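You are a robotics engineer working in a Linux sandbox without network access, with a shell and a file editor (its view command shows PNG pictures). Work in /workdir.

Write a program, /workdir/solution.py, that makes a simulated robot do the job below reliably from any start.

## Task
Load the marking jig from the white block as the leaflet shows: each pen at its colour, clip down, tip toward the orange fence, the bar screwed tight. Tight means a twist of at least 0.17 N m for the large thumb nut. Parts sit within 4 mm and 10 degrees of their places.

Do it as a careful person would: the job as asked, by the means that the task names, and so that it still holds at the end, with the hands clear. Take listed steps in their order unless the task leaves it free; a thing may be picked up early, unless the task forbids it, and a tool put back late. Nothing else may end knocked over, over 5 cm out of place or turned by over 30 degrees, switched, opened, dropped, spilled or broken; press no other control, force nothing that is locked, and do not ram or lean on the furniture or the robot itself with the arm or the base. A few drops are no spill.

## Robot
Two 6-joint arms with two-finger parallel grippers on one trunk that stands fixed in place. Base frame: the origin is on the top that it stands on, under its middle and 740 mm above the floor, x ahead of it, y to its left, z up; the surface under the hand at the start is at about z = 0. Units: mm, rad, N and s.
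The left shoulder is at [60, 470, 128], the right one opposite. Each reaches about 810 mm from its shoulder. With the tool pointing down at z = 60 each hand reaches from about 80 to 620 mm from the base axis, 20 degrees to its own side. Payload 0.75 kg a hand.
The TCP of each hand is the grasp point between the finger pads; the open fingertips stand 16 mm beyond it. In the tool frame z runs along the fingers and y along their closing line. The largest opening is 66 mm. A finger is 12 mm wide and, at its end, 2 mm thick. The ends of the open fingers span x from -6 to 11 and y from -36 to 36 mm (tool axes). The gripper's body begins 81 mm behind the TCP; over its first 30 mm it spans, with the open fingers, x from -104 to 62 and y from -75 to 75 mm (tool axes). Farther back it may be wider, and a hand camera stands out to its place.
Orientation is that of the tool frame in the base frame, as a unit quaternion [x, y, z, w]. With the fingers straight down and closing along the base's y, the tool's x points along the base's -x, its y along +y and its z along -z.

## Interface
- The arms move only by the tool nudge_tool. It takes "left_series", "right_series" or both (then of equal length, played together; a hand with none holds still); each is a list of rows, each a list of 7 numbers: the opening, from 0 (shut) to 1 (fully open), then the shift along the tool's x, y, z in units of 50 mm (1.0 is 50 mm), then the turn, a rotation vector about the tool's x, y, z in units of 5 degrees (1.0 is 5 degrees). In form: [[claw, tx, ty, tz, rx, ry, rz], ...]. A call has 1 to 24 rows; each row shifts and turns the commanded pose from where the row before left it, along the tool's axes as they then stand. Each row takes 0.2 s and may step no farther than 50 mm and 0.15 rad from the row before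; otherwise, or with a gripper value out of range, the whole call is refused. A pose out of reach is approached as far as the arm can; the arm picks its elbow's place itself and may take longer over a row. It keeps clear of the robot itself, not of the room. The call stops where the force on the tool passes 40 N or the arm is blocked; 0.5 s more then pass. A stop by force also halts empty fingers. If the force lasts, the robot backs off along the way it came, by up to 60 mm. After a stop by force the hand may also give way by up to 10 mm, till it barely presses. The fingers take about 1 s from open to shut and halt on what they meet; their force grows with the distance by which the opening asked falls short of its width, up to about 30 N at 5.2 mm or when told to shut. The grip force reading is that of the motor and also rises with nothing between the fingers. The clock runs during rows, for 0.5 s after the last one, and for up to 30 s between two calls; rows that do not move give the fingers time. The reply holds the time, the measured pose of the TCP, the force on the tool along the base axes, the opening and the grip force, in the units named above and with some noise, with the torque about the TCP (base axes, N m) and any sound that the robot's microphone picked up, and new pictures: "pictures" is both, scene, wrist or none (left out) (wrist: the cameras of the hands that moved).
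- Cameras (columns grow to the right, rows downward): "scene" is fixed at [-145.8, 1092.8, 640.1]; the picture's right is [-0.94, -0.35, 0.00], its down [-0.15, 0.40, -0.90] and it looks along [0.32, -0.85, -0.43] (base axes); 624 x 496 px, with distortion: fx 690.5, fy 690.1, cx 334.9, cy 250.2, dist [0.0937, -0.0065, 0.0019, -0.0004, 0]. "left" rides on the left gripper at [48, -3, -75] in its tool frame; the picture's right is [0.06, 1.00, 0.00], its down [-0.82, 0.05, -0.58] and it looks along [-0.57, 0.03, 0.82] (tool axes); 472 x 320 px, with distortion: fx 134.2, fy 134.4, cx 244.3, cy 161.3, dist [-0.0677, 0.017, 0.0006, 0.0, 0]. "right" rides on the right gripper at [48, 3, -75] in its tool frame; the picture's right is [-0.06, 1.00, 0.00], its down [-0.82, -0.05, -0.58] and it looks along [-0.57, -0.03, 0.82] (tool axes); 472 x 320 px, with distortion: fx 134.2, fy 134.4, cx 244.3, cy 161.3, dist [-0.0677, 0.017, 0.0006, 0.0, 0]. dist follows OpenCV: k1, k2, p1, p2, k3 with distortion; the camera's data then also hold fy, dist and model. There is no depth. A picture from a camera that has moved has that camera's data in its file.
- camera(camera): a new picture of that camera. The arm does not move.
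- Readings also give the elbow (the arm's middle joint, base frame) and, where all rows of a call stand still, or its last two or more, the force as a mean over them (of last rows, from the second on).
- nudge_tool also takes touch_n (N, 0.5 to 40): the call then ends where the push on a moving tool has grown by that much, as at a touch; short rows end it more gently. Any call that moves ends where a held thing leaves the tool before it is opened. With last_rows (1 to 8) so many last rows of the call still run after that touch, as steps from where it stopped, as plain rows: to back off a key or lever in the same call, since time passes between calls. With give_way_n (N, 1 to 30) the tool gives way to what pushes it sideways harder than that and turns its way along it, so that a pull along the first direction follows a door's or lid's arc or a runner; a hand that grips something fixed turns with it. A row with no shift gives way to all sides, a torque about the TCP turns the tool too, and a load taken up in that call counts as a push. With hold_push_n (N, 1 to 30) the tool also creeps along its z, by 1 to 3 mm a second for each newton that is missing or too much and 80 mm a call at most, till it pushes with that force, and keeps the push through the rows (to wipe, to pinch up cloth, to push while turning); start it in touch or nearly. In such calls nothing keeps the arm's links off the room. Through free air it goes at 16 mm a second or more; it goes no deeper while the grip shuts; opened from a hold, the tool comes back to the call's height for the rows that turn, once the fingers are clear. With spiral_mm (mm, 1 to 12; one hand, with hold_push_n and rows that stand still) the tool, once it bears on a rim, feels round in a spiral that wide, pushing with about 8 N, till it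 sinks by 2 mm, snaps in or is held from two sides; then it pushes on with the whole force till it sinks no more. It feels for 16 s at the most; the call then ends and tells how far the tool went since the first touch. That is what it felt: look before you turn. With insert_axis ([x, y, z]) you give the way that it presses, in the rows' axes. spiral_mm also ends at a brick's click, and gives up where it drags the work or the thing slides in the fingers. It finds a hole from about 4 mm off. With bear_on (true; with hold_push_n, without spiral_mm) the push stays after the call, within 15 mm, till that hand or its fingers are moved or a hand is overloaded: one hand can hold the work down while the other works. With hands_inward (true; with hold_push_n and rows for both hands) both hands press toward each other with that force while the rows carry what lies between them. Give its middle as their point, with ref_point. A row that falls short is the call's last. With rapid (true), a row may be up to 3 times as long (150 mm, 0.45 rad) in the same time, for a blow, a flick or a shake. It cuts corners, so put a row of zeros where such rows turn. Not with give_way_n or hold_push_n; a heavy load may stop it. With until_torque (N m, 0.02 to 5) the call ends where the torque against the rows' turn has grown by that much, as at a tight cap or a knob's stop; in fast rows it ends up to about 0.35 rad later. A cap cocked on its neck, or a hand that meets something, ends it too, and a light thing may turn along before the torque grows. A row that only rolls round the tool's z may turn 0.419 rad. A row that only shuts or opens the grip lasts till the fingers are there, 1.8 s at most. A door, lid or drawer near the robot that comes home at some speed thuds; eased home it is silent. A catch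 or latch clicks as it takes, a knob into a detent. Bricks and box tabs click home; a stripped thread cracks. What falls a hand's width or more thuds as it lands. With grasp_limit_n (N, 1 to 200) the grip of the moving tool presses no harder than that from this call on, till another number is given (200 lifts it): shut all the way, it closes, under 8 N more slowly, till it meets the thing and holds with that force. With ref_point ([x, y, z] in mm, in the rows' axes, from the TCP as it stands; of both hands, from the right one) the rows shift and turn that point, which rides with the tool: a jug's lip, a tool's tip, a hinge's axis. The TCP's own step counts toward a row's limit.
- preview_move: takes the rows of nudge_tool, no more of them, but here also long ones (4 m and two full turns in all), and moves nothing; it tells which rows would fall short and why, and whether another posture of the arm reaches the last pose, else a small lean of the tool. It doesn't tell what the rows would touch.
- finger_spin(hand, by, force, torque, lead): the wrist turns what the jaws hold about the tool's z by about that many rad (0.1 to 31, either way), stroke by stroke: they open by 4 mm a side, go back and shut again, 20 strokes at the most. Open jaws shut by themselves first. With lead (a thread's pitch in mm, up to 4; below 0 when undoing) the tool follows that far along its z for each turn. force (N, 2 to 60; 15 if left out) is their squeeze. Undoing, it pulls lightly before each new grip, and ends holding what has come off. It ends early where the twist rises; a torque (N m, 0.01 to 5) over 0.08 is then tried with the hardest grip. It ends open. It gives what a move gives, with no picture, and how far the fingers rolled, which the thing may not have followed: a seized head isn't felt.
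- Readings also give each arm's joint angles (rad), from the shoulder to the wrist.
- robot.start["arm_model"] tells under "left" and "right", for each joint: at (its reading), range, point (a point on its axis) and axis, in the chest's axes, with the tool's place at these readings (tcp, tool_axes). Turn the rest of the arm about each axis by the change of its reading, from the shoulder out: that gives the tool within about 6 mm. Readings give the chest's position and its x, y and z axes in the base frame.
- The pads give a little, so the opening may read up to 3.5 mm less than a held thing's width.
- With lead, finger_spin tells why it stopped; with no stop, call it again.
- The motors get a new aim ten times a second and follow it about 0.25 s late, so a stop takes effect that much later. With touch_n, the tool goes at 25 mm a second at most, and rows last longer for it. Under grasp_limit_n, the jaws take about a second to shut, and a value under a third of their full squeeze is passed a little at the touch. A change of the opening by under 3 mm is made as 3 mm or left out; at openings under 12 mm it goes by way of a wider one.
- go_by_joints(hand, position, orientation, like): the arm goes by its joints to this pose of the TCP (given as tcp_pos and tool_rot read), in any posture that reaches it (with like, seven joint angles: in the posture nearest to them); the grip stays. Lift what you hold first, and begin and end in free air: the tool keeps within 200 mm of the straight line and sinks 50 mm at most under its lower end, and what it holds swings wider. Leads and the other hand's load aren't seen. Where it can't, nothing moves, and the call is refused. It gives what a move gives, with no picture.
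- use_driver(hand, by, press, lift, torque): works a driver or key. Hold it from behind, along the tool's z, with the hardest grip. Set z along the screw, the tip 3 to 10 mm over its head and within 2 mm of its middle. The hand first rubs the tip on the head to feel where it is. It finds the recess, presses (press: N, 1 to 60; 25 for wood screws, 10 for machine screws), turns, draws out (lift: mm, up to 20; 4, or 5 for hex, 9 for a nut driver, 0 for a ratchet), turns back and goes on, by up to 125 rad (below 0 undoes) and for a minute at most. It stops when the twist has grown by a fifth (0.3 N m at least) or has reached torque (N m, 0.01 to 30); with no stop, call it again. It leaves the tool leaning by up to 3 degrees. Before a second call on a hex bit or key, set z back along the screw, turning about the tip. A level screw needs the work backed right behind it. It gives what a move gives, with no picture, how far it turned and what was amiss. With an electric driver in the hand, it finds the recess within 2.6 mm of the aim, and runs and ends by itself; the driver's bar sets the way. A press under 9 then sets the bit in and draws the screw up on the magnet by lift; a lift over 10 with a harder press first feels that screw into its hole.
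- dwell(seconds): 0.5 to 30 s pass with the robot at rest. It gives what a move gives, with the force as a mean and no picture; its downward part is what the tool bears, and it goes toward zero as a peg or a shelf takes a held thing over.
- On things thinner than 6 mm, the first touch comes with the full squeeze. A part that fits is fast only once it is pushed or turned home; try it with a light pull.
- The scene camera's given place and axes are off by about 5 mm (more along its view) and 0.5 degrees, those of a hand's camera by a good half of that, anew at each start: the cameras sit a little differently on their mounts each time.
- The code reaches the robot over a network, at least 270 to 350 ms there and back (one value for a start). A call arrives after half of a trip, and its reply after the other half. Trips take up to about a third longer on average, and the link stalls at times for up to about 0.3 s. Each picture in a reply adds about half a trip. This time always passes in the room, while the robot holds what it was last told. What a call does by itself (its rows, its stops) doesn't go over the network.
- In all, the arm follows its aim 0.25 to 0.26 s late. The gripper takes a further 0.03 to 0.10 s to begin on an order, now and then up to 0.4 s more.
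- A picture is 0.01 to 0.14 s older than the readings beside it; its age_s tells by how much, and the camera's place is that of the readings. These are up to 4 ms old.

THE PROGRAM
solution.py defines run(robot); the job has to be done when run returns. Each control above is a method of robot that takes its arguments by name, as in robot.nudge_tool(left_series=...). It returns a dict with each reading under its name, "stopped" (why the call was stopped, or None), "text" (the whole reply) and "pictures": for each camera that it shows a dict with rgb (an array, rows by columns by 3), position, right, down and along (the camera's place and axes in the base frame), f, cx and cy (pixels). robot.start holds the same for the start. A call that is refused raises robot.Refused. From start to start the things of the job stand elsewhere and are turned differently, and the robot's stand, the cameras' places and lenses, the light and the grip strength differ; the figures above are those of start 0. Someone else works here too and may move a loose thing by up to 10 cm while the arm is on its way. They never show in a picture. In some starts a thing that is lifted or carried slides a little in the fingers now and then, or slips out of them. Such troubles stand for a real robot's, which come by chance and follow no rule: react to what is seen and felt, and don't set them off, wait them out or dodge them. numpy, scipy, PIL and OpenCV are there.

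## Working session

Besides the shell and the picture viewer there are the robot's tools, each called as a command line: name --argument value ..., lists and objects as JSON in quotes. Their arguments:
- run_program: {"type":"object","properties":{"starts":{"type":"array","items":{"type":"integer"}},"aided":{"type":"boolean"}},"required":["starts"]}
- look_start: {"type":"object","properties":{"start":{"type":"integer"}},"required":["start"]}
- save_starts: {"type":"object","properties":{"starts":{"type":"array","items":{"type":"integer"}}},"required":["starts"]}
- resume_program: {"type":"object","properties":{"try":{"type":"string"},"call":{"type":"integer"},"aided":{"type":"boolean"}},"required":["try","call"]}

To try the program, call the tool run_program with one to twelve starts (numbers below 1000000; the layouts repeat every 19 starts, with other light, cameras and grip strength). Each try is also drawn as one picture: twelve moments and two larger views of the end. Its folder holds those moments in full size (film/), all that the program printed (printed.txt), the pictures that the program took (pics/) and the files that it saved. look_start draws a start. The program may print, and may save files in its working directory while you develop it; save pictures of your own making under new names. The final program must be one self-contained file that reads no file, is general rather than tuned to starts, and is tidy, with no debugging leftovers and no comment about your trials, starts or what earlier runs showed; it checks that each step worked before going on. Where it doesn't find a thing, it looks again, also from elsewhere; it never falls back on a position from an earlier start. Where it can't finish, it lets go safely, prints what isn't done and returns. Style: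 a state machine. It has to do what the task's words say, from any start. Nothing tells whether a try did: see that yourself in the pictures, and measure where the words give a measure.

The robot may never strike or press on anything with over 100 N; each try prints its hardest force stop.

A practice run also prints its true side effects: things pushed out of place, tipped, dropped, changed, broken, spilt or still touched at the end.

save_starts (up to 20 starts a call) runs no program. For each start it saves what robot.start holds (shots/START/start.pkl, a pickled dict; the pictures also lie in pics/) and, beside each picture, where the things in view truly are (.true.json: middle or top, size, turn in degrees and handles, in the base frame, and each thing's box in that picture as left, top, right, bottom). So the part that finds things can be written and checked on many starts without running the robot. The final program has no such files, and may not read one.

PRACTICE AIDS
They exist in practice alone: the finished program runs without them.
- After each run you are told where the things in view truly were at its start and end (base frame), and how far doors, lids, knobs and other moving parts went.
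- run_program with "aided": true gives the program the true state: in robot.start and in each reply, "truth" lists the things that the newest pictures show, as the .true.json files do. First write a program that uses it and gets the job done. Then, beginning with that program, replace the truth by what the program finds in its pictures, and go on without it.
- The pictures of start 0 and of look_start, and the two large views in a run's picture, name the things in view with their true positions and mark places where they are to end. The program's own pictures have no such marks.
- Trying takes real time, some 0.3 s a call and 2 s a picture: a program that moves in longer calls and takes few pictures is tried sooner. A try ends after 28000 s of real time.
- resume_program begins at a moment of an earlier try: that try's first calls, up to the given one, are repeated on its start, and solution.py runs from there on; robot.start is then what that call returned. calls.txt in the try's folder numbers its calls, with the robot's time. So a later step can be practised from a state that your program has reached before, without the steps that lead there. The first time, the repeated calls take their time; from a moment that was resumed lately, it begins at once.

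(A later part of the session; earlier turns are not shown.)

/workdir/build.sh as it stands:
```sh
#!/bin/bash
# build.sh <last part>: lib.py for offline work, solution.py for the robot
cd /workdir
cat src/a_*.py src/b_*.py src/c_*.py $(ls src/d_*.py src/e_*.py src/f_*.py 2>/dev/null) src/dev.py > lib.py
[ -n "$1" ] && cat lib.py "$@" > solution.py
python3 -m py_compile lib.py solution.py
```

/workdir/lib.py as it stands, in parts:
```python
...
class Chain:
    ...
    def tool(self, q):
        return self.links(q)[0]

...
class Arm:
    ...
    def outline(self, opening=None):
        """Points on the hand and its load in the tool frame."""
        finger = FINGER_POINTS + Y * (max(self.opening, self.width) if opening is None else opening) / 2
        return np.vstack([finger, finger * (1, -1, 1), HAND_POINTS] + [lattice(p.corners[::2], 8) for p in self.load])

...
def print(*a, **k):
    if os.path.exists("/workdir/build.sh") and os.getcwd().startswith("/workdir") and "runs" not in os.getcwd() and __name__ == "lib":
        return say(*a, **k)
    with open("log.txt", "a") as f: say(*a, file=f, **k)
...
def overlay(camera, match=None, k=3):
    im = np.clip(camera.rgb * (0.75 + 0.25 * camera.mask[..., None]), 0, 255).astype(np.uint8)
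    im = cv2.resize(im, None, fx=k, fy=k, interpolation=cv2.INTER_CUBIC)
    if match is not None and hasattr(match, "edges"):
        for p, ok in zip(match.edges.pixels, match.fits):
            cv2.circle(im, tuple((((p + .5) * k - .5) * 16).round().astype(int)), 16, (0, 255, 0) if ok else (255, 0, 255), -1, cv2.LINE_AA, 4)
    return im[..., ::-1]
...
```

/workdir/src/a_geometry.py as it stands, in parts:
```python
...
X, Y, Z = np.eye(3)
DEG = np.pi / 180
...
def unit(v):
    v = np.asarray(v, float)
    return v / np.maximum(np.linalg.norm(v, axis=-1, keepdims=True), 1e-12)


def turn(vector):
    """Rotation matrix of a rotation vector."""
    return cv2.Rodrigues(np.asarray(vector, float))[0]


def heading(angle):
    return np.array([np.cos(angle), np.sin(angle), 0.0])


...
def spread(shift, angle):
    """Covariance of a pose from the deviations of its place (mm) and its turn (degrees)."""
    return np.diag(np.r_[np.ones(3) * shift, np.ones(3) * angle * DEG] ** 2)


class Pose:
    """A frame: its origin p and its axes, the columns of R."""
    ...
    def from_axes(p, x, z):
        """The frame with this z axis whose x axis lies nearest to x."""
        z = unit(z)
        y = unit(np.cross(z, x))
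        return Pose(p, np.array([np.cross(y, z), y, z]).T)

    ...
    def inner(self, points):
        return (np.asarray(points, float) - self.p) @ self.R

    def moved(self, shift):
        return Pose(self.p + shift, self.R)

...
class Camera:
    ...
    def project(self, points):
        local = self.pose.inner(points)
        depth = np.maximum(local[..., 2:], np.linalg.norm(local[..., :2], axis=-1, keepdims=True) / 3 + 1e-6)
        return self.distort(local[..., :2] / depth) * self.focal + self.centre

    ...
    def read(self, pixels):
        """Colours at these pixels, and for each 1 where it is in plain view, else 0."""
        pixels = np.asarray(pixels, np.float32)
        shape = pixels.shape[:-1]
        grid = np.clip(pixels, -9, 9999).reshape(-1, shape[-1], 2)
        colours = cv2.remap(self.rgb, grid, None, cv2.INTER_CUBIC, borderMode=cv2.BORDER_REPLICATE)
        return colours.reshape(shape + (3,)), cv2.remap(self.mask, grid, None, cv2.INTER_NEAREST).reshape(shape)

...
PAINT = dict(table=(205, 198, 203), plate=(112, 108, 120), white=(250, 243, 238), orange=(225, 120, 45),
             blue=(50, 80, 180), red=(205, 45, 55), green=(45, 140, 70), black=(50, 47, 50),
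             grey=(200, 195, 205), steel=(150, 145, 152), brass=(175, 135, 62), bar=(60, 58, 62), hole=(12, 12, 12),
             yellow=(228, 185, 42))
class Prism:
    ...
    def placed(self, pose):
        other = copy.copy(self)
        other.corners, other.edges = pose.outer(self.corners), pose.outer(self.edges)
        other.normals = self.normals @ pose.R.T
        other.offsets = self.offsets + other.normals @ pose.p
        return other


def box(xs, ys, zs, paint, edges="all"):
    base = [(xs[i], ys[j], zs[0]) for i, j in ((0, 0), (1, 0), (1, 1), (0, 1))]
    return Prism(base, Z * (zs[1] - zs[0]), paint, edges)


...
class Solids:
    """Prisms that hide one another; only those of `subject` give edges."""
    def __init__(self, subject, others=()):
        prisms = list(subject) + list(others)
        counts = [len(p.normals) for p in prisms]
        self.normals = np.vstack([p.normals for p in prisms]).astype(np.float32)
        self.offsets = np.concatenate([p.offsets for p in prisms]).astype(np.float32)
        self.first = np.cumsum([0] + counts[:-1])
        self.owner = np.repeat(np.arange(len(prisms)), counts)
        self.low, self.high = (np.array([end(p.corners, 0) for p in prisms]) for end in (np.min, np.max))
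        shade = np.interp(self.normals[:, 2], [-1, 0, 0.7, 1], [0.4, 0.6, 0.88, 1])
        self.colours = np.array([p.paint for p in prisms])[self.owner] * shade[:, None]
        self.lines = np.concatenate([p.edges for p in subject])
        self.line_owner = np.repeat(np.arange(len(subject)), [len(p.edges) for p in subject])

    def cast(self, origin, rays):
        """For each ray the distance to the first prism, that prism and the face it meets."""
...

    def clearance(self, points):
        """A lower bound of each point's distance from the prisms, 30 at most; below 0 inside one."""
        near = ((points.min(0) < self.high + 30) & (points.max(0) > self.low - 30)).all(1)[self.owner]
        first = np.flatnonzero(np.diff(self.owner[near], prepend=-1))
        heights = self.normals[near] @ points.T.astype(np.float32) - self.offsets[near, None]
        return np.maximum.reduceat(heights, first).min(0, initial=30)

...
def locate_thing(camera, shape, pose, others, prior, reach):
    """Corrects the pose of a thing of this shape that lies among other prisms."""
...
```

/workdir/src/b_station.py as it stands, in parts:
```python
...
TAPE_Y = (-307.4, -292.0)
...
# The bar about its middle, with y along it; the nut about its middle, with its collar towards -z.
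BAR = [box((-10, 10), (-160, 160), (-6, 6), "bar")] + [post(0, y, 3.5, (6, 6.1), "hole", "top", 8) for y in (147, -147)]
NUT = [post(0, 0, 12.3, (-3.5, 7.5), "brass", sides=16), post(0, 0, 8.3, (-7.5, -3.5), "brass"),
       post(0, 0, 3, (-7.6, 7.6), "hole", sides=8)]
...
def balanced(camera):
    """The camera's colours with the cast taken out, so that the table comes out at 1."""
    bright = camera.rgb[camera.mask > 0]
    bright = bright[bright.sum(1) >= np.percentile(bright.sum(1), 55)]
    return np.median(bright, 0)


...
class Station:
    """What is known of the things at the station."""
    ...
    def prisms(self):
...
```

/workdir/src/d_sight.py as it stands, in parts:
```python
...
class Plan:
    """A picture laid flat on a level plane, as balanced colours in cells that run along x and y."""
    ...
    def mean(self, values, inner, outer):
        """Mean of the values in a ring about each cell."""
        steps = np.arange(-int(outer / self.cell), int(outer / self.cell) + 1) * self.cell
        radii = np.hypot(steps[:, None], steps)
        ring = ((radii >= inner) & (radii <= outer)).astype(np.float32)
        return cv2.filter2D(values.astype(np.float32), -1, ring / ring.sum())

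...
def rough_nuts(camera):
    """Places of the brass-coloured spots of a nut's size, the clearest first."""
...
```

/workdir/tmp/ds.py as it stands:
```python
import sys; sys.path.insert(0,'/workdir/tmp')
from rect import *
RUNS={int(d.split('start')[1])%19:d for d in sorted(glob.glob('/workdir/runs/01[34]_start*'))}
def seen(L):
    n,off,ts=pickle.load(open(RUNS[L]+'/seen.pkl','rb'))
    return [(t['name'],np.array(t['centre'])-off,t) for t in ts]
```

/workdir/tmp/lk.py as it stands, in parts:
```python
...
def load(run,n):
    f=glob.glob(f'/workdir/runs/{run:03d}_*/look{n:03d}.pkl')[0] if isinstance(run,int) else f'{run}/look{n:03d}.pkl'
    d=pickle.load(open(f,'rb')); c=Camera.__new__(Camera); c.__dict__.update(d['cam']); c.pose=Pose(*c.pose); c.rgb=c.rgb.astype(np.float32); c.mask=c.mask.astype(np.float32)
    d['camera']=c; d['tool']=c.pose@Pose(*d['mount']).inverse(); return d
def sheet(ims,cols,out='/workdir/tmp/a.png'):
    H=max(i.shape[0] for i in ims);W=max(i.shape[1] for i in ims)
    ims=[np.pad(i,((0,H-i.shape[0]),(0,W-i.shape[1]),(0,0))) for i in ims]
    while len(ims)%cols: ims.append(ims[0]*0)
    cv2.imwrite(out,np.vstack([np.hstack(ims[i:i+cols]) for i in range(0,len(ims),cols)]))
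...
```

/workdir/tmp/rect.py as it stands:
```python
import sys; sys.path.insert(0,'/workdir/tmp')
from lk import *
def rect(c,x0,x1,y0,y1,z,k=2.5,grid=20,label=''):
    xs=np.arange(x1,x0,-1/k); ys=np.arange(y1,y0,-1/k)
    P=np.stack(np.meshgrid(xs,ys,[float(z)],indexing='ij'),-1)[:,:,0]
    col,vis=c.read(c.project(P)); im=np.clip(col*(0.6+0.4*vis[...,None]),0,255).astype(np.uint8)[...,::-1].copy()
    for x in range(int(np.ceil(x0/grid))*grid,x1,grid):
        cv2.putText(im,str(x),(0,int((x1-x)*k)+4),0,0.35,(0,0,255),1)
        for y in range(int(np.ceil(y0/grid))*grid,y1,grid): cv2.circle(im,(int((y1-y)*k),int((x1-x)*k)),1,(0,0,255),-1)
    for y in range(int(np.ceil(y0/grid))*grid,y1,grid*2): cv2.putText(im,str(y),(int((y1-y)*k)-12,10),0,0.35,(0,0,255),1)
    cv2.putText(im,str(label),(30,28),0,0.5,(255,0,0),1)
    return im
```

View /workdir/tmp/a.png

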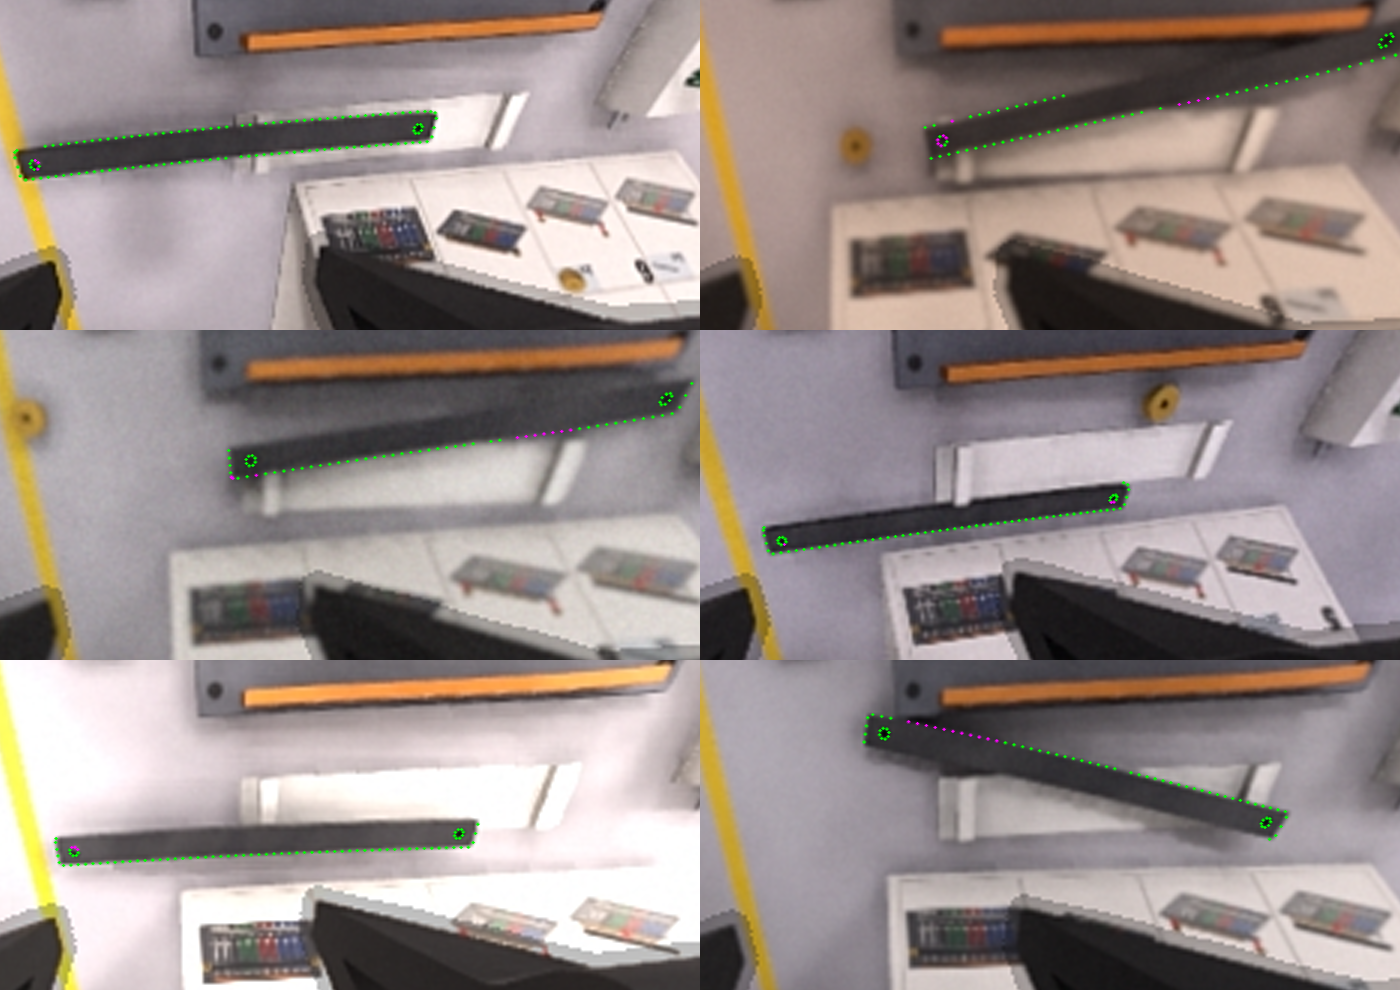

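```bash
cd /workdir && sed -i 's/BAR = \[box((-10, 10), (-160, 160), (-6, 6), "bar")\] + \[post(0, y, 3.5, (6, 6.1), "hole", "top", 8) for y in (147, -147)\]/BAR = [box((-9.8, 9.8), (-159.6, 159.6), (-5.6, 6), "bar")] + [post(0, y, 3.5, (6, 6.1), "hole", "top", 8) for y in (147, -147)]/' src/b_station.py && cat >> src/d_sight.py <<'E'


def nut_fits(camera, place, others):
    """Fits of a nut near this place, upright, upside down and on its side; the best first."""
    solids, fits = Solids(others), []
    for _ in range(2):
        sight = unit(place - camera.pose.p)
        floor = max(90 - solids.cast(place * (1, 1, 0) + Z * 90 + shift, -Z[None])[0][0] for shift in (5 * X, -5 * X, 5 * Y, -5 * Y))
        place = place + sight * (floor + 12 - place[2]) / sight[2]
    guesses = [Pose(place - Z * 4.5, turn(X * angle)) for angle in (0, np.pi)]
    guesses += [Pose.from_axes(place, Z, heading(angle)) for angle in np.arange(12) * np.pi / 6]
    for guess in guesses:
        prior = spread((3, 3, 0.7), (1.5, 1.5, 12))
        pose, match = locate_thing(camera, NUT, guess, others, prior, 6)
        fits.append((pose, match))
    return fits
E
./build.sh; cat > tmp/p8.py <<'E'
import sys; sys.path.insert(0,'/workdir/tmp')
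from ds import *
S=Station(); S.stock=dict(enumerate(['red','blue','black','blue','green','blue','green','grey','red','grey']))
ims=[]
for L in sorted(RUNS):
    bar=[(p,t) for n,p,t in seen(L) if 'bar' in n][0]
    others=S.prisms()+[p.placed(Pose(bar[0],turn(Z*(bar[1]['yaw']-90)*DEG))) for p in BAR]
    nuts=[p for n,p,t in seen(L) if 'nut' in n]
    for n in (10,11):
        d=load(RUNS[L],n); c=d['camera']; t=time.time()
        aim=c.pose.p+d['tool'].R[:,2]*170
        q=min(nuts,key=lambda p:np.linalg.norm(p-aim))
        r=min((p for p,s in rough_nuts(c)),key=lambda p:np.linalg.norm(p-q))
        fits=nut_fits(c,r,others)
        pose,m=max(fits,key=lambda f:f[1].good)
        print(L,n,'rough',(r-q)[:2].round(1),'fine',(pose.p-q).round(1),pose.R[:,2],m.count,np.array([f[1].good for f in fits]),f'{time.time()-t:.1f}')
        u,v=(c.project(q)*5).astype(int); ims.append(overlay(c,m,5)[max(v-90,0):v+90,u-90:u+90])
sheet(ims,8)
E
python3 tmp/p8.py
```

```text
0 10 rough [5.4 1.7] fine [8.  4.3 4. ] [ 0.89 -0.46 -0.01] 44 [0.3  0.29 0.41 0.55 0.66 0.64 0.39 0.46 0.5  0.61 0.48 0.48 0.64 0.68] 1.6
0 11 rough [0.1 0.5] fine [ 0.1  0.5 -0.2] [-0. -0.  1.] 45 [0.91 0.71 0.42 0.46 0.47 0.5  0.44 0.5  0.56 0.65 0.5  0.5  0.39 0.37] 1.6
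1 10 rough [1.1 0.4] fine [ 1.  -0.1 -0.5] [0. 0. 1.] 44 [0.48 0.43 0.18 0.22 0.24 0.33 0.33 0.22 0.3  0.26 0.23 0.25 0.35 0.25] 1.6
1 11 rough [ 0.9 -0. ] fine [ 0.3  0.6 -0.3] [-0.    0.01 -1.  ] 43 [0.56 0.6  0.35 0.24 0.27 0.21 0.13 0.12 0.15 0.2  0.4  0.47 0.31 0.36] 1.6
2 10 rough [ 1.  -0.1] fine [5.  5.3 3.9] [-0.14  0.99  0.  ] 42 [0.48 0.42 0.36 0.29 0.27 0.33 0.5  0.22 0.24 0.32 0.36 0.44 0.27 0.33] 1.6
2 11 rough [0.9 1. ] fine [ 1.1  0.9 -0.5] [ 0. -0. -1.] 47 [0.83 0.85 0.47 0.35 0.4  0.23 0.39 0.49 0.5  0.47 0.46 0.34 0.36 0.34] 1.7
3 10 rough [0.2 0.3] fine [ 0.3  0.4 -1.1] [-0.  0.  1.] 45 [0.87 0.85 0.42 0.36 0.32 0.46 0.4  0.33 0.47 0.42 0.54 0.45 0.45 0.39] 1.7
3 11 rough [1.  0.2] fine [ 1.   0.4 -0.5] [-0. -0.  1.] 47 [0.85 0.77 0.54 0.44 0.5  0.27 0.47 0.59 0.41 0.62 0.49 0.38 0.32 0.4 ] 1.7
4 10 rough [0.8 0.7] fine [ 0.4  0.6 -0.1] [ 0.  0. -1.] 41 [0.9  0.95 0.3  0.39 0.41 0.5  0.46 0.5  0.5  0.48 0.48 0.54 0.45 0.34] 1.7
4 11 rough [-0.6 -4. ] fine [ 1.7 -3.2  4.1] [-0.23  0.97  0.01] 38 [0.45 0.48 0.29 0.27 0.43 0.42 0.5  0.4  0.3  0.36 0.3  0.4  0.42 0.46] 1.7
5 10 rough [ 0.4 -0.6] fine [ 6.9 -1.7  4. ] [ 0.91  0.42 -0.  ] 41 [0.3  0.24 0.34 0.44 0.32 0.38 0.23 0.28 0.34 0.39 0.31 0.37 0.33 0.33] 1.6
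5 11 rough [ 0.7 -0.1] fine [ 0.7  0.2 -0.4] [ 0.  0. -1.] 45 [0.63 0.64 0.34 0.34 0.35 0.25 0.29 0.16 0.19 0.23 0.32 0.48 0.36 0.37] 1.6
6 10 rough [ 0.4 -0.8] fine [ 0.3 -0.2 -0.4] [-0.  0.  1.] 41 [0.8  0.73 0.3  0.42 0.23 0.21 0.16 0.17 0.3  0.43 0.41 0.42 0.32 0.46] 1.4
6 11 rough [ 0.4 -0.3] fine [ 0.7 -5.1  3.9] [0.41 0.91 0.02] 45 [0.53 0.53 0.3  0.33 0.42 0.53 0.2  0.13 0.1  0.24 0.22 0.39 0.31 0.28] 1.3
7 10 rough [ 0.7 -0. ] fine [ 0.9 -0.1 -0.8] [-0. -0.  1.] 43 [0.95 0.95 0.5  0.37 0.43 0.32 0.39 0.49 0.42 0.44 0.42 0.43 0.45 0.39] 1.7
7 11 rough [1.1 0.3] fine [ 1.   0.3 -0.5] [-0. -0.  1.] 46 [0.76 0.73 0.38 0.38 0.32 0.42 0.35 0.51 0.21 0.45 0.26 0.2  0.38 0.42] 1.7
8 10 rough [-0.6 -0.6] fine [-0.5 -0.5 -0.5] [ 0. -0.  1.] 46 [0.76 0.73 0.44 0.46 0.39 0.5  0.29 0.41 0.32 0.46 0.35 0.51 0.45 0.39] 1.8
8 11 rough [0.  0.2] fine [-0.4  0.3 -0.5] [ 0. -0. -1.] 43 [0.6  0.7  0.5  0.35 0.5  0.49 0.43 0.1  0.17 0.39 0.38 0.29 0.55 0.42] 1.8
9 10 rough [0.8 0.4] fine [ 0.7  0.3 -0.4] [0. 0. 1.] 45 [0.89 0.81 0.38 0.42 0.42 0.42 0.48 0.42 0.37 0.44 0.53 0.43 0.35 0.27] 1.8
9 11 rough [ 0.7 -1.9] fine [ 0.2 -0.6 -0.4] [0. 0. 1.] 46 [0.67 0.65 0.24 0.26 0.41 0.42 0.2  0.4  0.42 0.44 0.33 0.37 0.34 0.36] 1.7
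10 10 rough [ 0.2 -0.1] fine [ 0.2 -0.  -0.1] [ 0. -0.  1.] 40 [0.7  0.65 0.62 0.3  0.35 0.25 0.41 0.47 0.5  0.37 0.45 0.36 0.4  0.29] 1.5
10 11 rough [ 0.5 -1.5] fine [6.3 3.5 4. ] [ 0.07  1.   -0.  ] 52 [0.17 0.43 0.26 0.31 0.38 0.44 0.21 0.37 0.2  0.17 0.36 0.43 0.35 0.31] 1.7
11 10 rough [0.8 0. ] fine [ 0.4 -0.1 -0.4] [-0.  0.  1.] 45 [0.62 0.56 0.31 0.24 0.19 0.33 0.26 0.16 0.24 0.46 0.47 0.42 0.33 0.26] 1.8
11 11 rough [ 0.1 -0.1] fine [ 0.4 -0.1 -0.5] [-0. -0.  1.] 46 [0.76 0.71 0.52 0.31 0.36 0.38 0.33 0.46 0.24 0.33 0.36 0.23 0.4  0.4 ] 1.8
12 10 rough [-0.2  0. ] fine [ 3.3 -4.1  4.1] [-0.32  0.95 -0.  ] 48 [0.34 0.47 0.4  0.42 0.43 0.58 0.58 0.45 0.27 0.49 0.43 0.28 0.39 0.36] 1.8
12 11 rough [0.6 0.6] fine [ 0.3  0.6 -0.2] [-0.  0.  1.] 44 [0.66 0.58 0.3  0.27 0.27 0.33 0.28 0.31 0.23 0.5  0.33 0.56 0.33 0.31] 1.7
13 10 rough [4.3 0.7] fine [ 7.1 -2.1  3.9] [0.94 0.33 0.  ] 50 [0.28 0.21 0.58 0.56 0.56 0.44 0.41 0.47 0.44 0.53 0.43 0.48 0.51 0.57] 1.7
13 11 rough [0.3 0.5] fine [-0.   0.6 -0. ] [ 0. -0.  1.] 41 [0.76 0.69 0.48 0.36 0.36 0.49 0.48 0.4  0.35 0.48 0.43 0.48 0.41 0.5 ] 1.7
14 10 rough [0.8 0.8] fine [ 0.5  0.5 -0.1] [-0.  0. -1.] 42 [0.89 0.9  0.4  0.38 0.46 0.42 0.53 0.39 0.47 0.51 0.58 0.42 0.34 0.45] 1.7
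14 11 rough [0.1 0.3] fine [-3.4 -1.4  3.9] [0.66 0.75 0.01] 48 [0.43 0.43 0.3  0.48 0.32 0.42 0.37 0.31 0.18 0.33 0.36 0.26 0.45 0.26] 1.7
15 10 rough [0.6 0.4] fine [ 0.4  0.1 -0.5] [-0.  0.  1.] 45 [0.78 0.73 0.25 0.38 0.34 0.33 0.35 0.29 0.24 0.35 0.46 0.5  0.35 0.3 ] 1.7
15 11 rough [1.2 0.4] fine [ 0.9  0.7 -0.2] [-0. -0.  1.] 47 [0.77 0.67 0.32 0.31 0.23 0.26 0.24 0.44 0.36 0.44 0.49 0.36 0.38 0.4 ] 1.7
16 10 rough [ 0.1 -0.8] fine [-0.4 -0.2 -0.2] [-0. -0.  1.] 45 [0.67 0.63 0.4  0.4  0.46 0.36 0.22 0.29 0.27 0.38 0.24 0.37 0.32 0.33] 1.8
16 11 rough [0.8 0.2] fine [ 0.8  0.1 -0.3] [-0.  0.  1.] 44 [0.82 0.78 0.38 0.36 0.3  0.34 0.31 0.45 0.5  0.51 0.44 0.42 0.41 0.49] 1.7
17 10 rough [ 1.  -1.2] fine [ 0.6 -1.1 -0.4] [ 0.01 -0.   -1.  ] 45 [0.72 0.73 0.36 0.24 0.3  0.38 0.28 0.38 0.33 0.13 0.37 0.32 0.39 0.29] 1.6
17 11 rough [0.9 0.9] fine [ 1.4  0.5 -1.1] [0.2  0.98 0.01] 52 [0.31 0.31 0.28 0.31 0.48 0.5  0.48 0.22 0.28 0.25 0.4  0.37 0.37 0.31] 1.6
18 10 rough [ 0.2 -0.3] fine [ 0.5 -0.3 -0.6] [-0. -0.  1.] 47 [0.81 0.78 0.34 0.35 0.44 0.42 0.33 0.36 0.23 0.51 0.61 0.46 0.4  0.34] 1.6
18 11 rough [1.  0.3] fine [ 0.6  0.3 -0.3] [-0.  0. -1.] 40 [0.76 0.78 0.42 0.35 0.35 0.35 0.27 0.41 0.21 0.38 0.32 0.43 0.41 0.36] 1.6
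```

View /workdir/tmp/a.png

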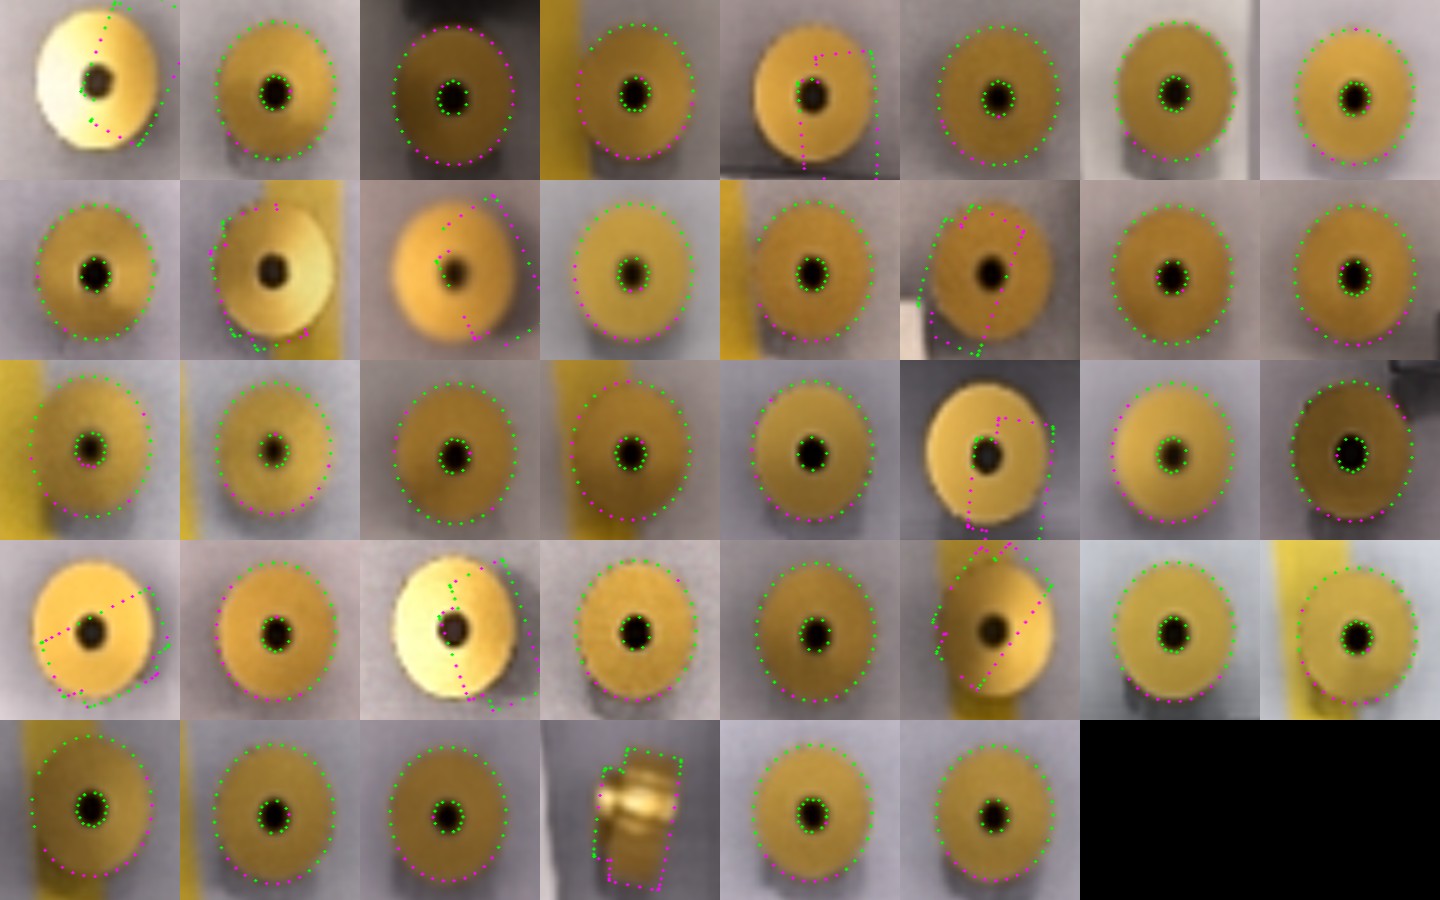

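```bash
cd /workdir && python3 - <<'E'
s=open('src/d_sight.py').read()
s=s[:s.index('def nut_fits')]+'''def brass_view(camera):
    """The picture repainted without glare and shade: brass where it is yellowish, with its holes, else table."""
    r, g, b = np.moveaxis(cv2.GaussianBlur(camera.rgb, (0, 0), 0.6) / balanced(camera) + 0.02, -1, 0)
    yellow = np.clip(((r - b) / r - 0.08) / 0.3, 0, 1) * np.clip(((g - b) - 0.52 * (r - b)) / r / 0.03, 0, 1)
    disc = cv2.getStructuringElement(cv2.MORPH_ELLIPSE, (13, 13))
    yellow, bright = (cv2.morphologyEx(values, cv2.MORPH_CLOSE, disc)[..., None] for values in (yellow, r))
    view = copy.copy(camera)
    view.rgb = ((1 - yellow) * PAINT["table"] + yellow * r[..., None] / bright * PAINT["brass"]).astype(np.float32)
    return view


def locate_nut(view, pose, prior, reach):
    backdrop = [box((-900, 900), (-900, 900), (-5, -1), "table"), box((-900, 900), TAPE_Y, (-1, 0), "brass")]
    return locate_thing(view, NUT, pose, backdrop, prior, reach)


def nut_fits(camera, place, others):
    """Fits of a nut near this place, upright, upside down and on its side; the best first."""
    solids, view = Solids(others), brass_view(camera)
    for _ in range(2):
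        sight = unit(place - camera.pose.p)
        floor = max(90 - solids.cast(place * (1, 1, 0) + Z * 90 + shift, -Z[None])[0][0] for shift in (5 * X, -5 * X, 5 * Y, -5 * Y))
        place = place + sight * (floor + 12.5 - place[2]) / sight[2]
    guesses = [Pose(place - Z * 5, turn(X * angle)) for angle in (0, np.pi)]
    guesses += [Pose.from_axes(place, Z, heading(angle)) for angle in np.arange(12) * np.pi / 6]
    return [locate_nut(view, guess, spread((3, 3, 0.7), (1.5, 1.5, 12)), 6) for guess in guesses]
'''
open('src/d_sight.py','w').write(s)
s=open('src/a_geometry.py').read()
s=s.replace('''        self.colours = np.array([p.paint for p in prisms])[self.owner] * shade[:, None]
''','''        paints = np.array([p.paint for p in prisms])[self.owner]
        self.colours = np.where((paints == PAINT["brass"]).all(1, keepdims=True), paints, paints * shade[:, None])
''')
open('src/a_geometry.py','w').write(s)
E
./build.sh; sed -i 's/ims.append(overlay(c,m,5)/ims.append(overlay(brass_view(c),m,5)/' tmp/p8.py; python3 tmp/p8.py
```

```text
0 10 rough [5.4 1.7] fine [1.3 1.8 0. ] [-0.  0.  1.] 46 [0.61 0.5  0.4  0.29 0.32 0.36 0.39 0.46 0.53 0.46 0.37 0.32 0.3  0.34] 0.9
0 11 rough [0.1 0.5] fine [0.  0.5 0. ] [ 0. -0.  1.] 45 [0.98 0.88 0.52 0.44 0.44 0.4  0.42 0.42 0.5  0.57 0.47 0.46 0.44 0.38] 0.8
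1 10 rough [1.1 0.4] fine [0.9 0.1 0.1] [ 0. -0.  1.] 46 [0.72 0.5  0.44 0.44 0.4  0.4  0.44 0.38 0.4  0.57 0.54 0.49 0.49 0.49] 0.8
1 11 rough [ 0.9 -0. ] fine [ 0.5  0.6 -0.2] [-0. -0.  1.] 33 [0.73 0.63 0.45 0.2  0.16 0.17 0.31 0.21 0.38 0.36 0.47 0.44 0.46 0.4 ] 0.8
2 10 rough [ 1.  -0.1] fine [ 0.4 -0.   0.2] [0. 0. 1.] 42 [0.69 0.55 0.53 0.4  0.4  0.35 0.38 0.4  0.41 0.44 0.45 0.4  0.45 0.38] 0.8
2 11 rough [0.9 1. ] fine [1.  0.9 0.2] [ 0.  0. -1.] 48 [0.98 0.98 0.4  0.38 0.44 0.43 0.4  0.39 0.48 0.6  0.43 0.39 0.42 0.41] 0.8
3 10 rough [0.2 0.3] fine [ 0.2  0.3 -0.6] [-0.  0.  1.] 45 [0.98 0.8  0.42 0.38 0.44 0.46 0.42 0.38 0.4  0.51 0.54 0.54 0.36 0.36] 0.8
3 11 rough [1.  0.2] fine [ 1.   0.3 -0. ] [-0. -0.  1.] 47 [0.98 0.85 0.38 0.42 0.39 0.41 0.42 0.56 0.5  0.54 0.49 0.49 0.43 0.39] 0.8
4 10 rough [0.8 0.7] fine [0.5 0.4 0.1] [-0.  0.  1.] 40 [1.   0.82 0.42 0.48 0.42 0.42 0.36 0.4  0.59 0.45 0.43 0.4  0.4  0.46] 0.8
4 11 rough [-0.6 -4. ] fine [-0.1 -0.2 -0.3] [-0.  0.  1.] 24 [0.83 0.8  0.38 0.39 0.5  0.41 0.57 0.39 0.6  0.27 0.32 0.18 0.33 0.32] 0.8
5 10 rough [ 0.4 -0.6] fine [ 0.2 -0.2  0.1] [-0. -0.  1.] 47 [0.62 0.46 0.44 0.42 0.35 0.38 0.33 0.35 0.5  0.49 0.5  0.47 0.53 0.38] 0.8
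5 11 rough [ 0.7 -0.1] fine [ 0.7 -0.2 -0.1] [0. 0. 1.] 40 [0.62 0.45 0.42 0.49 0.51 0.42 0.46 0.45 0.33 0.43 0.4  0.35 0.42 0.38] 0.8
6 10 rough [ 0.4 -0.8] fine [ 0.3  0.  -0.2] [-0. -0.  1.] 42 [0.76 0.65 0.47 0.17 0.32 0.18 0.34 0.37 0.31 0.41 0.35 0.4  0.35 0.37] 0.8
6 11 rough [ 0.4 -0.3] fine [ 0.5 -0.3 -0.3] [-0.  0.  1.] 40 [0.6  0.57 0.53 0.44 0.48 0.42 0.38 0.45 0.53 0.48 0.33 0.37 0.4  0.38] 0.8
7 10 rough [ 0.7 -0. ] fine [ 0.7 -0.1  0.2] [-0.  0. -1.] 40 [0.93 1.   0.46 0.44 0.38 0.44 0.44 0.49 0.35 0.45 0.44 0.4  0.44 0.44] 0.8
7 11 rough [1.1 0.3] fine [0.9 0.3 0.3] [-0. -0.  1.] 45 [0.98 0.66 0.5  0.46 0.46 0.42 0.46 0.44 0.46 0.44 0.42 0.42 0.54 0.49] 0.8
8 10 rough [-0.6 -0.6] fine [-0.8 -0.1 -0.4] [0. 0. 1.] 37 [0.7  0.64 0.54 0.22 0.34 0.14 0.45 0.41 0.34 0.35 0.44 0.27 0.39 0.58] 0.8
8 11 rough [0.  0.2] fine [-0.1  0.5 -0.2] [-0.  0.  1.] 44 [0.7  0.61 0.35 0.31 0.29 0.3  0.4  0.35 0.24 0.4  0.42 0.44 0.38 0.35] 0.9
9 10 rough [0.8 0.4] fine [ 0.7  0.3 -0. ] [ 0. -0.  1.] 45 [0.98 0.91 0.48 0.42 0.38 0.4  0.4  0.54 0.5  0.51 0.42 0.46 0.42 0.42] 0.9
9 11 rough [ 0.7 -1.9] fine [ 0.3 -0.2 -0.3] [-0. -0.  1.] 30 [0.83 0.74 0.5  0.52 0.33 0.18 0.33 0.37 0.46 0.46 0.43 0.46 0.45 0.46] 0.8
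10 10 rough [ 0.2 -0.1] fine [ 0.4 -0.1 -0. ] [-0.  0.  1.] 40 [0.8  0.6  0.5  0.44 0.44 0.42 0.45 0.47 0.44 0.4  0.44 0.4  0.42 0.44] 0.9
10 11 rough [ 0.5 -1.5] fine [ 2.5 -4.6  4.6] [-0.38  0.93  0.02] 35 [0.39 0.38 0.41 0.37 0.4  0.39 0.57 0.53 0.35 0.38 0.35 0.29 0.25 0.31] 0.9
11 10 rough [0.8 0. ] fine [ 0.4 -0.1  0.2] [-0. -0.  1.] 44 [0.95 0.59 0.4  0.38 0.42 0.46 0.38 0.4  0.47 0.51 0.56 0.44 0.49 0.4 ] 0.9
11 11 rough [ 0.1 -0.1] fine [ 0.4 -0.1  0.1] [-0. -0.  1.] 46 [0.93 0.72 0.53 0.41 0.5  0.42 0.46 0.48 0.4  0.5  0.48 0.42 0.46 0.51] 0.9
12 10 rough [-0.2  0. ] fine [-0.6  0.3  0.1] [ 0. -0.  1.] 40 [0.68 0.53 0.35 0.34 0.41 0.49 0.44 0.42 0.4  0.4  0.38 0.41 0.36 0.4 ] 0.9
12 11 rough [0.6 0.6] fine [0.3 0.7 0.2] [-0.  0.  1.] 41 [0.98 0.67 0.46 0.42 0.42 0.4  0.4  0.47 0.46 0.44 0.48 0.55 0.46 0.4 ] 0.9
13 10 rough [4.3 0.7] fine [0.3 0.3 0.1] [-0. -0.  1.] 42 [0.62 0.5  0.34 0.36 0.21 0.21 0.43 0.42 0.5  0.44 0.47 0.55 0.16 0.36] 0.8
13 11 rough [0.3 0.5] fine [0.1 0.6 0.3] [ 0. -0.  1.] 41 [0.9  0.78 0.42 0.4  0.44 0.46 0.44 0.42 0.48 0.47 0.51 0.4  0.4  0.51] 0.9
14 10 rough [0.8 0.8] fine [0.5 0.6 0.2] [-0.  0. -1.] 40 [0.96 1.   0.49 0.4  0.42 0.42 0.42 0.44 0.4  0.46 0.42 0.48 0.49 0.54] 0.9
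14 11 rough [0.1 0.3] fine [-0.2  0.6 -0.1] [ 0. -0.  1.] 28 [0.86 0.64 0.52 0.5  0.35 0.2  0.35 0.5  0.6  0.44 0.62 0.62 0.62 0.5 ] 0.8
15 10 rough [0.6 0.4] fine [0.3 0.1 0.1] [-0. -0.  1.] 45 [0.87 0.76 0.48 0.35 0.48 0.44 0.42 0.38 0.36 0.61 0.51 0.57 0.46 0.46] 0.8
15 11 rough [1.2 0.4] fine [ 0.9  0.9 -0.3] [-0. -0.  1.] 32 [0.84 0.84 0.36 0.5  0.38 0.17 0.33 0.38 0.5  0.5  0.52 0.32 0.36 0.5 ] 0.8
16 10 rough [ 0.1 -0.8] fine [-0.5  0.1 -0.2] [-0. -0.  1.] 32 [0.75 0.71 0.52 0.42 0.35 0.19 0.35 0.5  0.41 0.44 0.5  0.56 0.41 0.37] 0.8
16 11 rough [0.8 0.2] fine [ 0.7  0.3 -0.1] [-0. -0.  1.] 44 [0.7  0.62 0.41 0.27 0.27 0.34 0.35 0.27 0.18 0.34 0.4  0.44 0.33 0.29] 0.9
17 10 rough [ 1.  -1.2] fine [ 0.7 -1.1  0. ] [ 0.01 -0.   -1.  ] 46 [0.91 0.93 0.35 0.44 0.39 0.37 0.51 0.46 0.54 0.6  0.44 0.41 0.41 0.38] 0.9
17 11 rough [0.9 0.9] fine [ 0.7  0.4 -0.8] [0.31 0.95 0.01] 50 [0.41 0.39 0.21 0.39 0.58 0.56 0.34 0.27 0.26 0.42 0.5  0.34 0.28 0.22] 0.9
18 10 rough [ 0.2 -0.3] fine [ 0.4 -0.3  0. ] [-0. -0.  1.] 47 [0.98 0.83 0.42 0.35 0.42 0.41 0.48 0.46 0.5  0.51 0.63 0.45 0.45 0.39] 0.9
18 11 rough [1.  0.3] fine [ 0.9  0.2 -0.1] [-0. -0.  1.] 42 [0.98 0.79 0.38 0.42 0.45 0.44 0.45 0.54 0.43 0.43 0.4  0.42 0.42 0.42] 0.9
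```

View /workdir/tmp/a.png

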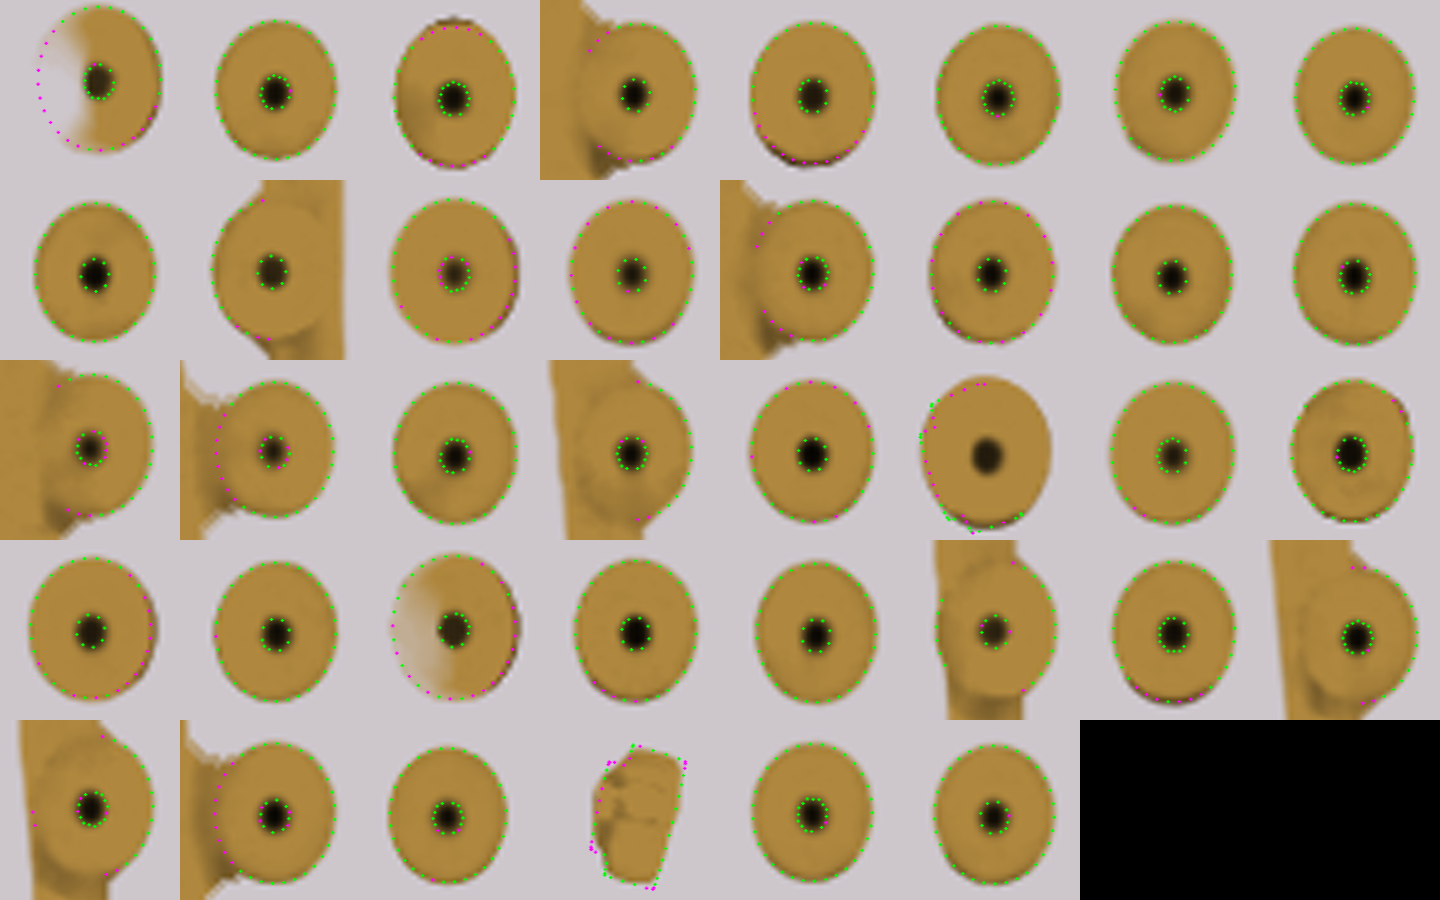

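```bash
cd /workdir && python3 - <<'E'
s=open('src/d_sight.py').read()
s=s.replace("np.clip(((r - b) / r - 0.08) / 0.3, 0, 1)","np.clip(((r - b) / r - 0.08) / 0.45, 0, 1)")
s=s[:s.index('def nut_fits')]+'''def nut_from_above(camera, place, solids):
    """Pose of the nut near this place: upright if its hole shows, else on its side by the step of its outline."""
    sight = unit(place - camera.pose.p)
    floor = max(solids.height(place + shift) for shift in (5 * X, -5 * X, 5 * Y, -5 * Y))
    x, y, z = place + sight * (floor + 15 - place[2]) / sight[2]
    plan = Plan(camera, z, (x - 26, x + 26), (y - 26, y + 26), 0.4)
    r, _, b = np.moveaxis(plan.colours, -1, 0)
    yellow = np.clip(((r - b) / r - 0.08) / 0.3, 0, 1)
    near = np.linalg.norm(plan.points - (x, y, z), axis=-1) < 10
    darkness = near * (plan.mean(yellow, 5, 10) > 0.5) * (1 - plan.mean(r, 0, 2.6) / plan.mean(r, 4.5, 8))
    if darkness.max() > 0.5:
        return Pose(plan.points[np.unravel_index(darkness.argmax(), r.shape)] - Z * 7.5), darkness.max()
    offsets, best = plan.points[22:-21, 22:-21] - (x, y, z), (-np.inf, None)
    for angle in np.arange(0, 360, 4) * DEG:
        along, across = offsets @ heading(angle), np.abs(offsets @ heading(angle + np.pi / 2))
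        shape = ((np.abs(along) < 7.5) & (across < np.where(along > -3.5, 12.5, 8.3))).astype(np.float32)
        score = near * cv2.filter2D(yellow - 0.6, -1, shape)
        if score.max() > best[0]:
            middle = plan.points[np.unravel_index(score.argmax(), r.shape)] - Z * 2.5
            best = score.max(), Pose.from_axes(middle, Z, heading(angle))
    return best[1], darkness.max()
'''
open('src/d_sight.py','w').write(s)
s=open('src/a_geometry.py').read()
s=s.replace('''    def clearance(self, points):''','''    def height(self, place):
        """Height of the highest prism at this place, overhangs above 140 left aside."""
        return max(140 - self.cast(np.r_[place[:2], 140.0], -Z[None])[0][0], 0)

    def clearance(self, points):''')
open('src/a_geometry.py','w').write(s)
E
./build.sh; cat > tmp/p8.py <<'E'
import sys; sys.path.insert(0,'/workdir/tmp')
from ds import *
S=Station(); S.stock=dict(enumerate(['red','blue','black','blue','green','blue','green','grey','red','grey']))
ims=[]
for L in sorted(RUNS):
    bar=[(p,t) for n,p,t in seen(L) if 'bar' in n][0]
    others=Solids(S.prisms()+[p.placed(Pose(bar[0],turn(Z*(bar[1]['yaw']-90)*DEG))) for p in BAR])
    nuts=[p for n,p,t in seen(L) if 'nut' in n]; line=f'{L}'
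    for n in (10,11):
        d=load(RUNS[L],n); c=d['camera']; t=time.time()
        aim=c.pose.p+d['tool'].R[:,2]*170
        q=min(nuts,key=lambda p:np.linalg.norm(p-aim))
        r=min((p for p,s in rough_nuts(c)),key=lambda p:np.linalg.norm(p-q))
        pose,dk=nut_from_above(c,r,others)
        line+=f' | {(pose.p-q).round(1)} {pose.R[:,2]} {dk:.2f} {time.time()-t:.1f}'
    print(line)
R='/workdir/runs/008_start18'
for n in (9,10,11,12,13,14,15,16):
    d=load(R,n); c=d['camera']; tool=d['tool']; v=brass_view(c)
    t=min([t for t in d['truth'] if 'nut' in t['name']],key=lambda t:np.linalg.norm(np.array(t['centre'])-tool.p))
    guess=Pose(t['centre']).moved((2,-1,2))
    pose,m=locate_nut(v,guess,spread(3,(5,5,1)),8)
    print(n,pose.p,t['centre'],pose.R[:,2],'in tool',tool.inner(pose.p),m.count,m.good,np.sqrt(np.diag(m.cov))*[1,1,1,57,57,57])
    u,w=(c.project(pose.p)*5).astype(int); ims.append(overlay(v,m,5)[max(w-130,0):w+130,u-130:u+130])
sheet(ims,4)
E
python3 tmp/p8.py
```

```text
0 | [ 0.9  1.6 -0.5] [0. 0. 1.] 0.68 0.1 | [ 0.1  0.5 -0.5] [0. 0. 1.] 0.84 0.1
1 | [ 1.1 -0.  -0.5] [0. 0. 1.] 0.82 0.1 | [ 0.5 -0.  -0.5] [0. 0. 1.] 0.82 0.1
2 | [ 0.6 -0.1 -0.5] [0. 0. 1.] 0.78 0.1 | [ 0.8  0.9 -0.5] [0. 0. 1.] 0.75 0.1
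3 | [ 0.2  0.1 -0.8] [0. 0. 1.] 0.76 0.1 | [ 0.9  0.2 -0.5] [0. 0. 1.] 0.78 0.1
4 | [ 0.3  0.3 -0.5] [0. 0. 1.] 0.87 0.1 | [-0.2  0.  -0.4] [0. 0. 1.] 0.75 0.1
5 | [ 0.4 -0.2 -0.5] [0. 0. 1.] 0.60 0.1 | [ 0.3 -0.1 -0.5] [0. 0. 1.] 0.68 0.1
6 | [ 0.4 -0.4 -0.5] [0. 0. 1.] 0.80 0.1 | [ 0.4 -0.3 -0.5] [0. 0. 1.] 0.80 0.1
7 | [ 0.7 -0.  -0.5] [0. 0. 1.] 0.81 0.1 | [ 0.8  0.3 -0.5] [0. 0. 1.] 0.81 0.1
8 | [-0.5 -0.6 -0.5] [0. 0. 1.] 0.66 0.1 | [-0.4  0.2 -0.5] [0. 0. 1.] 0.63 0.1
9 | [ 0.7  0.3 -0.5] [0. 0. 1.] 0.79 0.1 | [ 0.3 -0.7 -0.4] [0. 0. 1.] 0.79 0.1
10 | [ 0.3 -0.1 -0.5] [0. 0. 1.] 0.89 0.1 | [ 0.9 -1.  -0.5] [0. 0. 1.] 0.80 0.1
11 | [ 0.4  0.4 -0.5] [0. 0. 1.] 0.68 0.1 | [ 0.2 -0.5 -0.5] [0. 0. 1.] 0.91 0.1
12 | [-0.6  0.  -0.5] [0. 0. 1.] 0.78 0.1 | [ 0.2  0.9 -0.5] [0. 0. 1.] 0.82 0.1
13 | [ 0.2  0.3 -0.5] [0. 0. 1.] 0.73 0.1 | [ 0.3  0.5 -0.5] [0. 0. 1.] 0.90 0.1
14 | [ 0.8  0.4 -0.5] [0. 0. 1.] 0.81 0.1 | [-0.3 -0.1 -0.4] [0. 0. 1.] 0.74 0.1
15 | [ 0.2  0.3 -0.5] [0. 0. 1.] 0.83 0.1 | [ 0.8  0.8 -0.4] [0. 0. 1.] 0.85 0.1
16 | [-0.6 -0.4 -0.4] [0. 0. 1.] 0.82 0.1 | [ 0.4  0.2 -0.5] [0. 0. 1.] 0.82 0.1
17 | [ 0.6 -1.2 -0.5] [0. 0. 1.] 0.75 0.1 | [ 0.9  0.1 -0.5] [0.24 0.97 0.  ] 0.26 0.2
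18 | [ 0.1 -0.3 -0.5] [0. 0. 1.] 0.78 0.1 | [ 1.   0.3 -0.5] [0. 0. 1.] 0.76 0.1
9 [ 193.38 -202.04    2.61] [191.0, -202.0, 8.0] [-0.   -0.01  1.  ] in tool [-3.69 -0.08 54.35] 46 1.0 [0.49 0.17 0.86 1.68 2.63 0.94]
10 [ 193.75 -201.99    4.29] [191.0, -202.0, 8.0] [-0.02 -0.01  1.  ] in tool [-2.93 -0.51 13.39] 78 0.9871794871794872 [0.23 0.09 0.34 0.99 1.18 0.91]
11 [ 193.4  -201.94    4.34] [191.0, -202.0, 8.0] [0.01 0.   1.  ] in tool [-3.34 -0.28 12.44] 43 1.0 [0.34 0.18 0.49 1.7  1.37 0.96]
12 [ 197.3  -201.74   92.81] [193.0, -202.0, 98.0] [-0.02 -0.02  1.  ] in tool [-4.77 -0.15 14.52] 44 1.0 [0.32 0.17 0.48 1.87 1.43 0.96]
13 [ 349.46 -148.36   92.99] [348.0, -149.0, 95.0] [-0.   -0.02  1.  ] in tool [-3.23  0.02 12.65] 43 0.8837209302325582 [0.47 0.19 0.61 1.69 1.42 0.97]
14 [ 349.53 -147.36   69.99] [348.0, -148.0, 73.0] [ 0.03 -0.02  1.  ] in tool [-2.87  0.09 12.24] 43 0.9302325581395349 [0.39 0.17 0.53 1.63 1.29 0.97]
15 [ 347.47 -147.09   59.89] [347.0, -147.0, 62.0] [ 0.06 -0.03  1.  ] in tool [-1.75  0.03 10.97] 42 0.9047619047619048 [0.42 0.17 0.58 1.55 1.26 0.97]
16 [ 347.05 -146.68   59.36] [347.0, -147.0, 60.0] [ 0.04 -0.11  0.99] in tool [ 7.17 -0.28  3.83] 44 0.8636363636363636 [0.21 0.3  0.47 1.33 1.75 0.96]
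```

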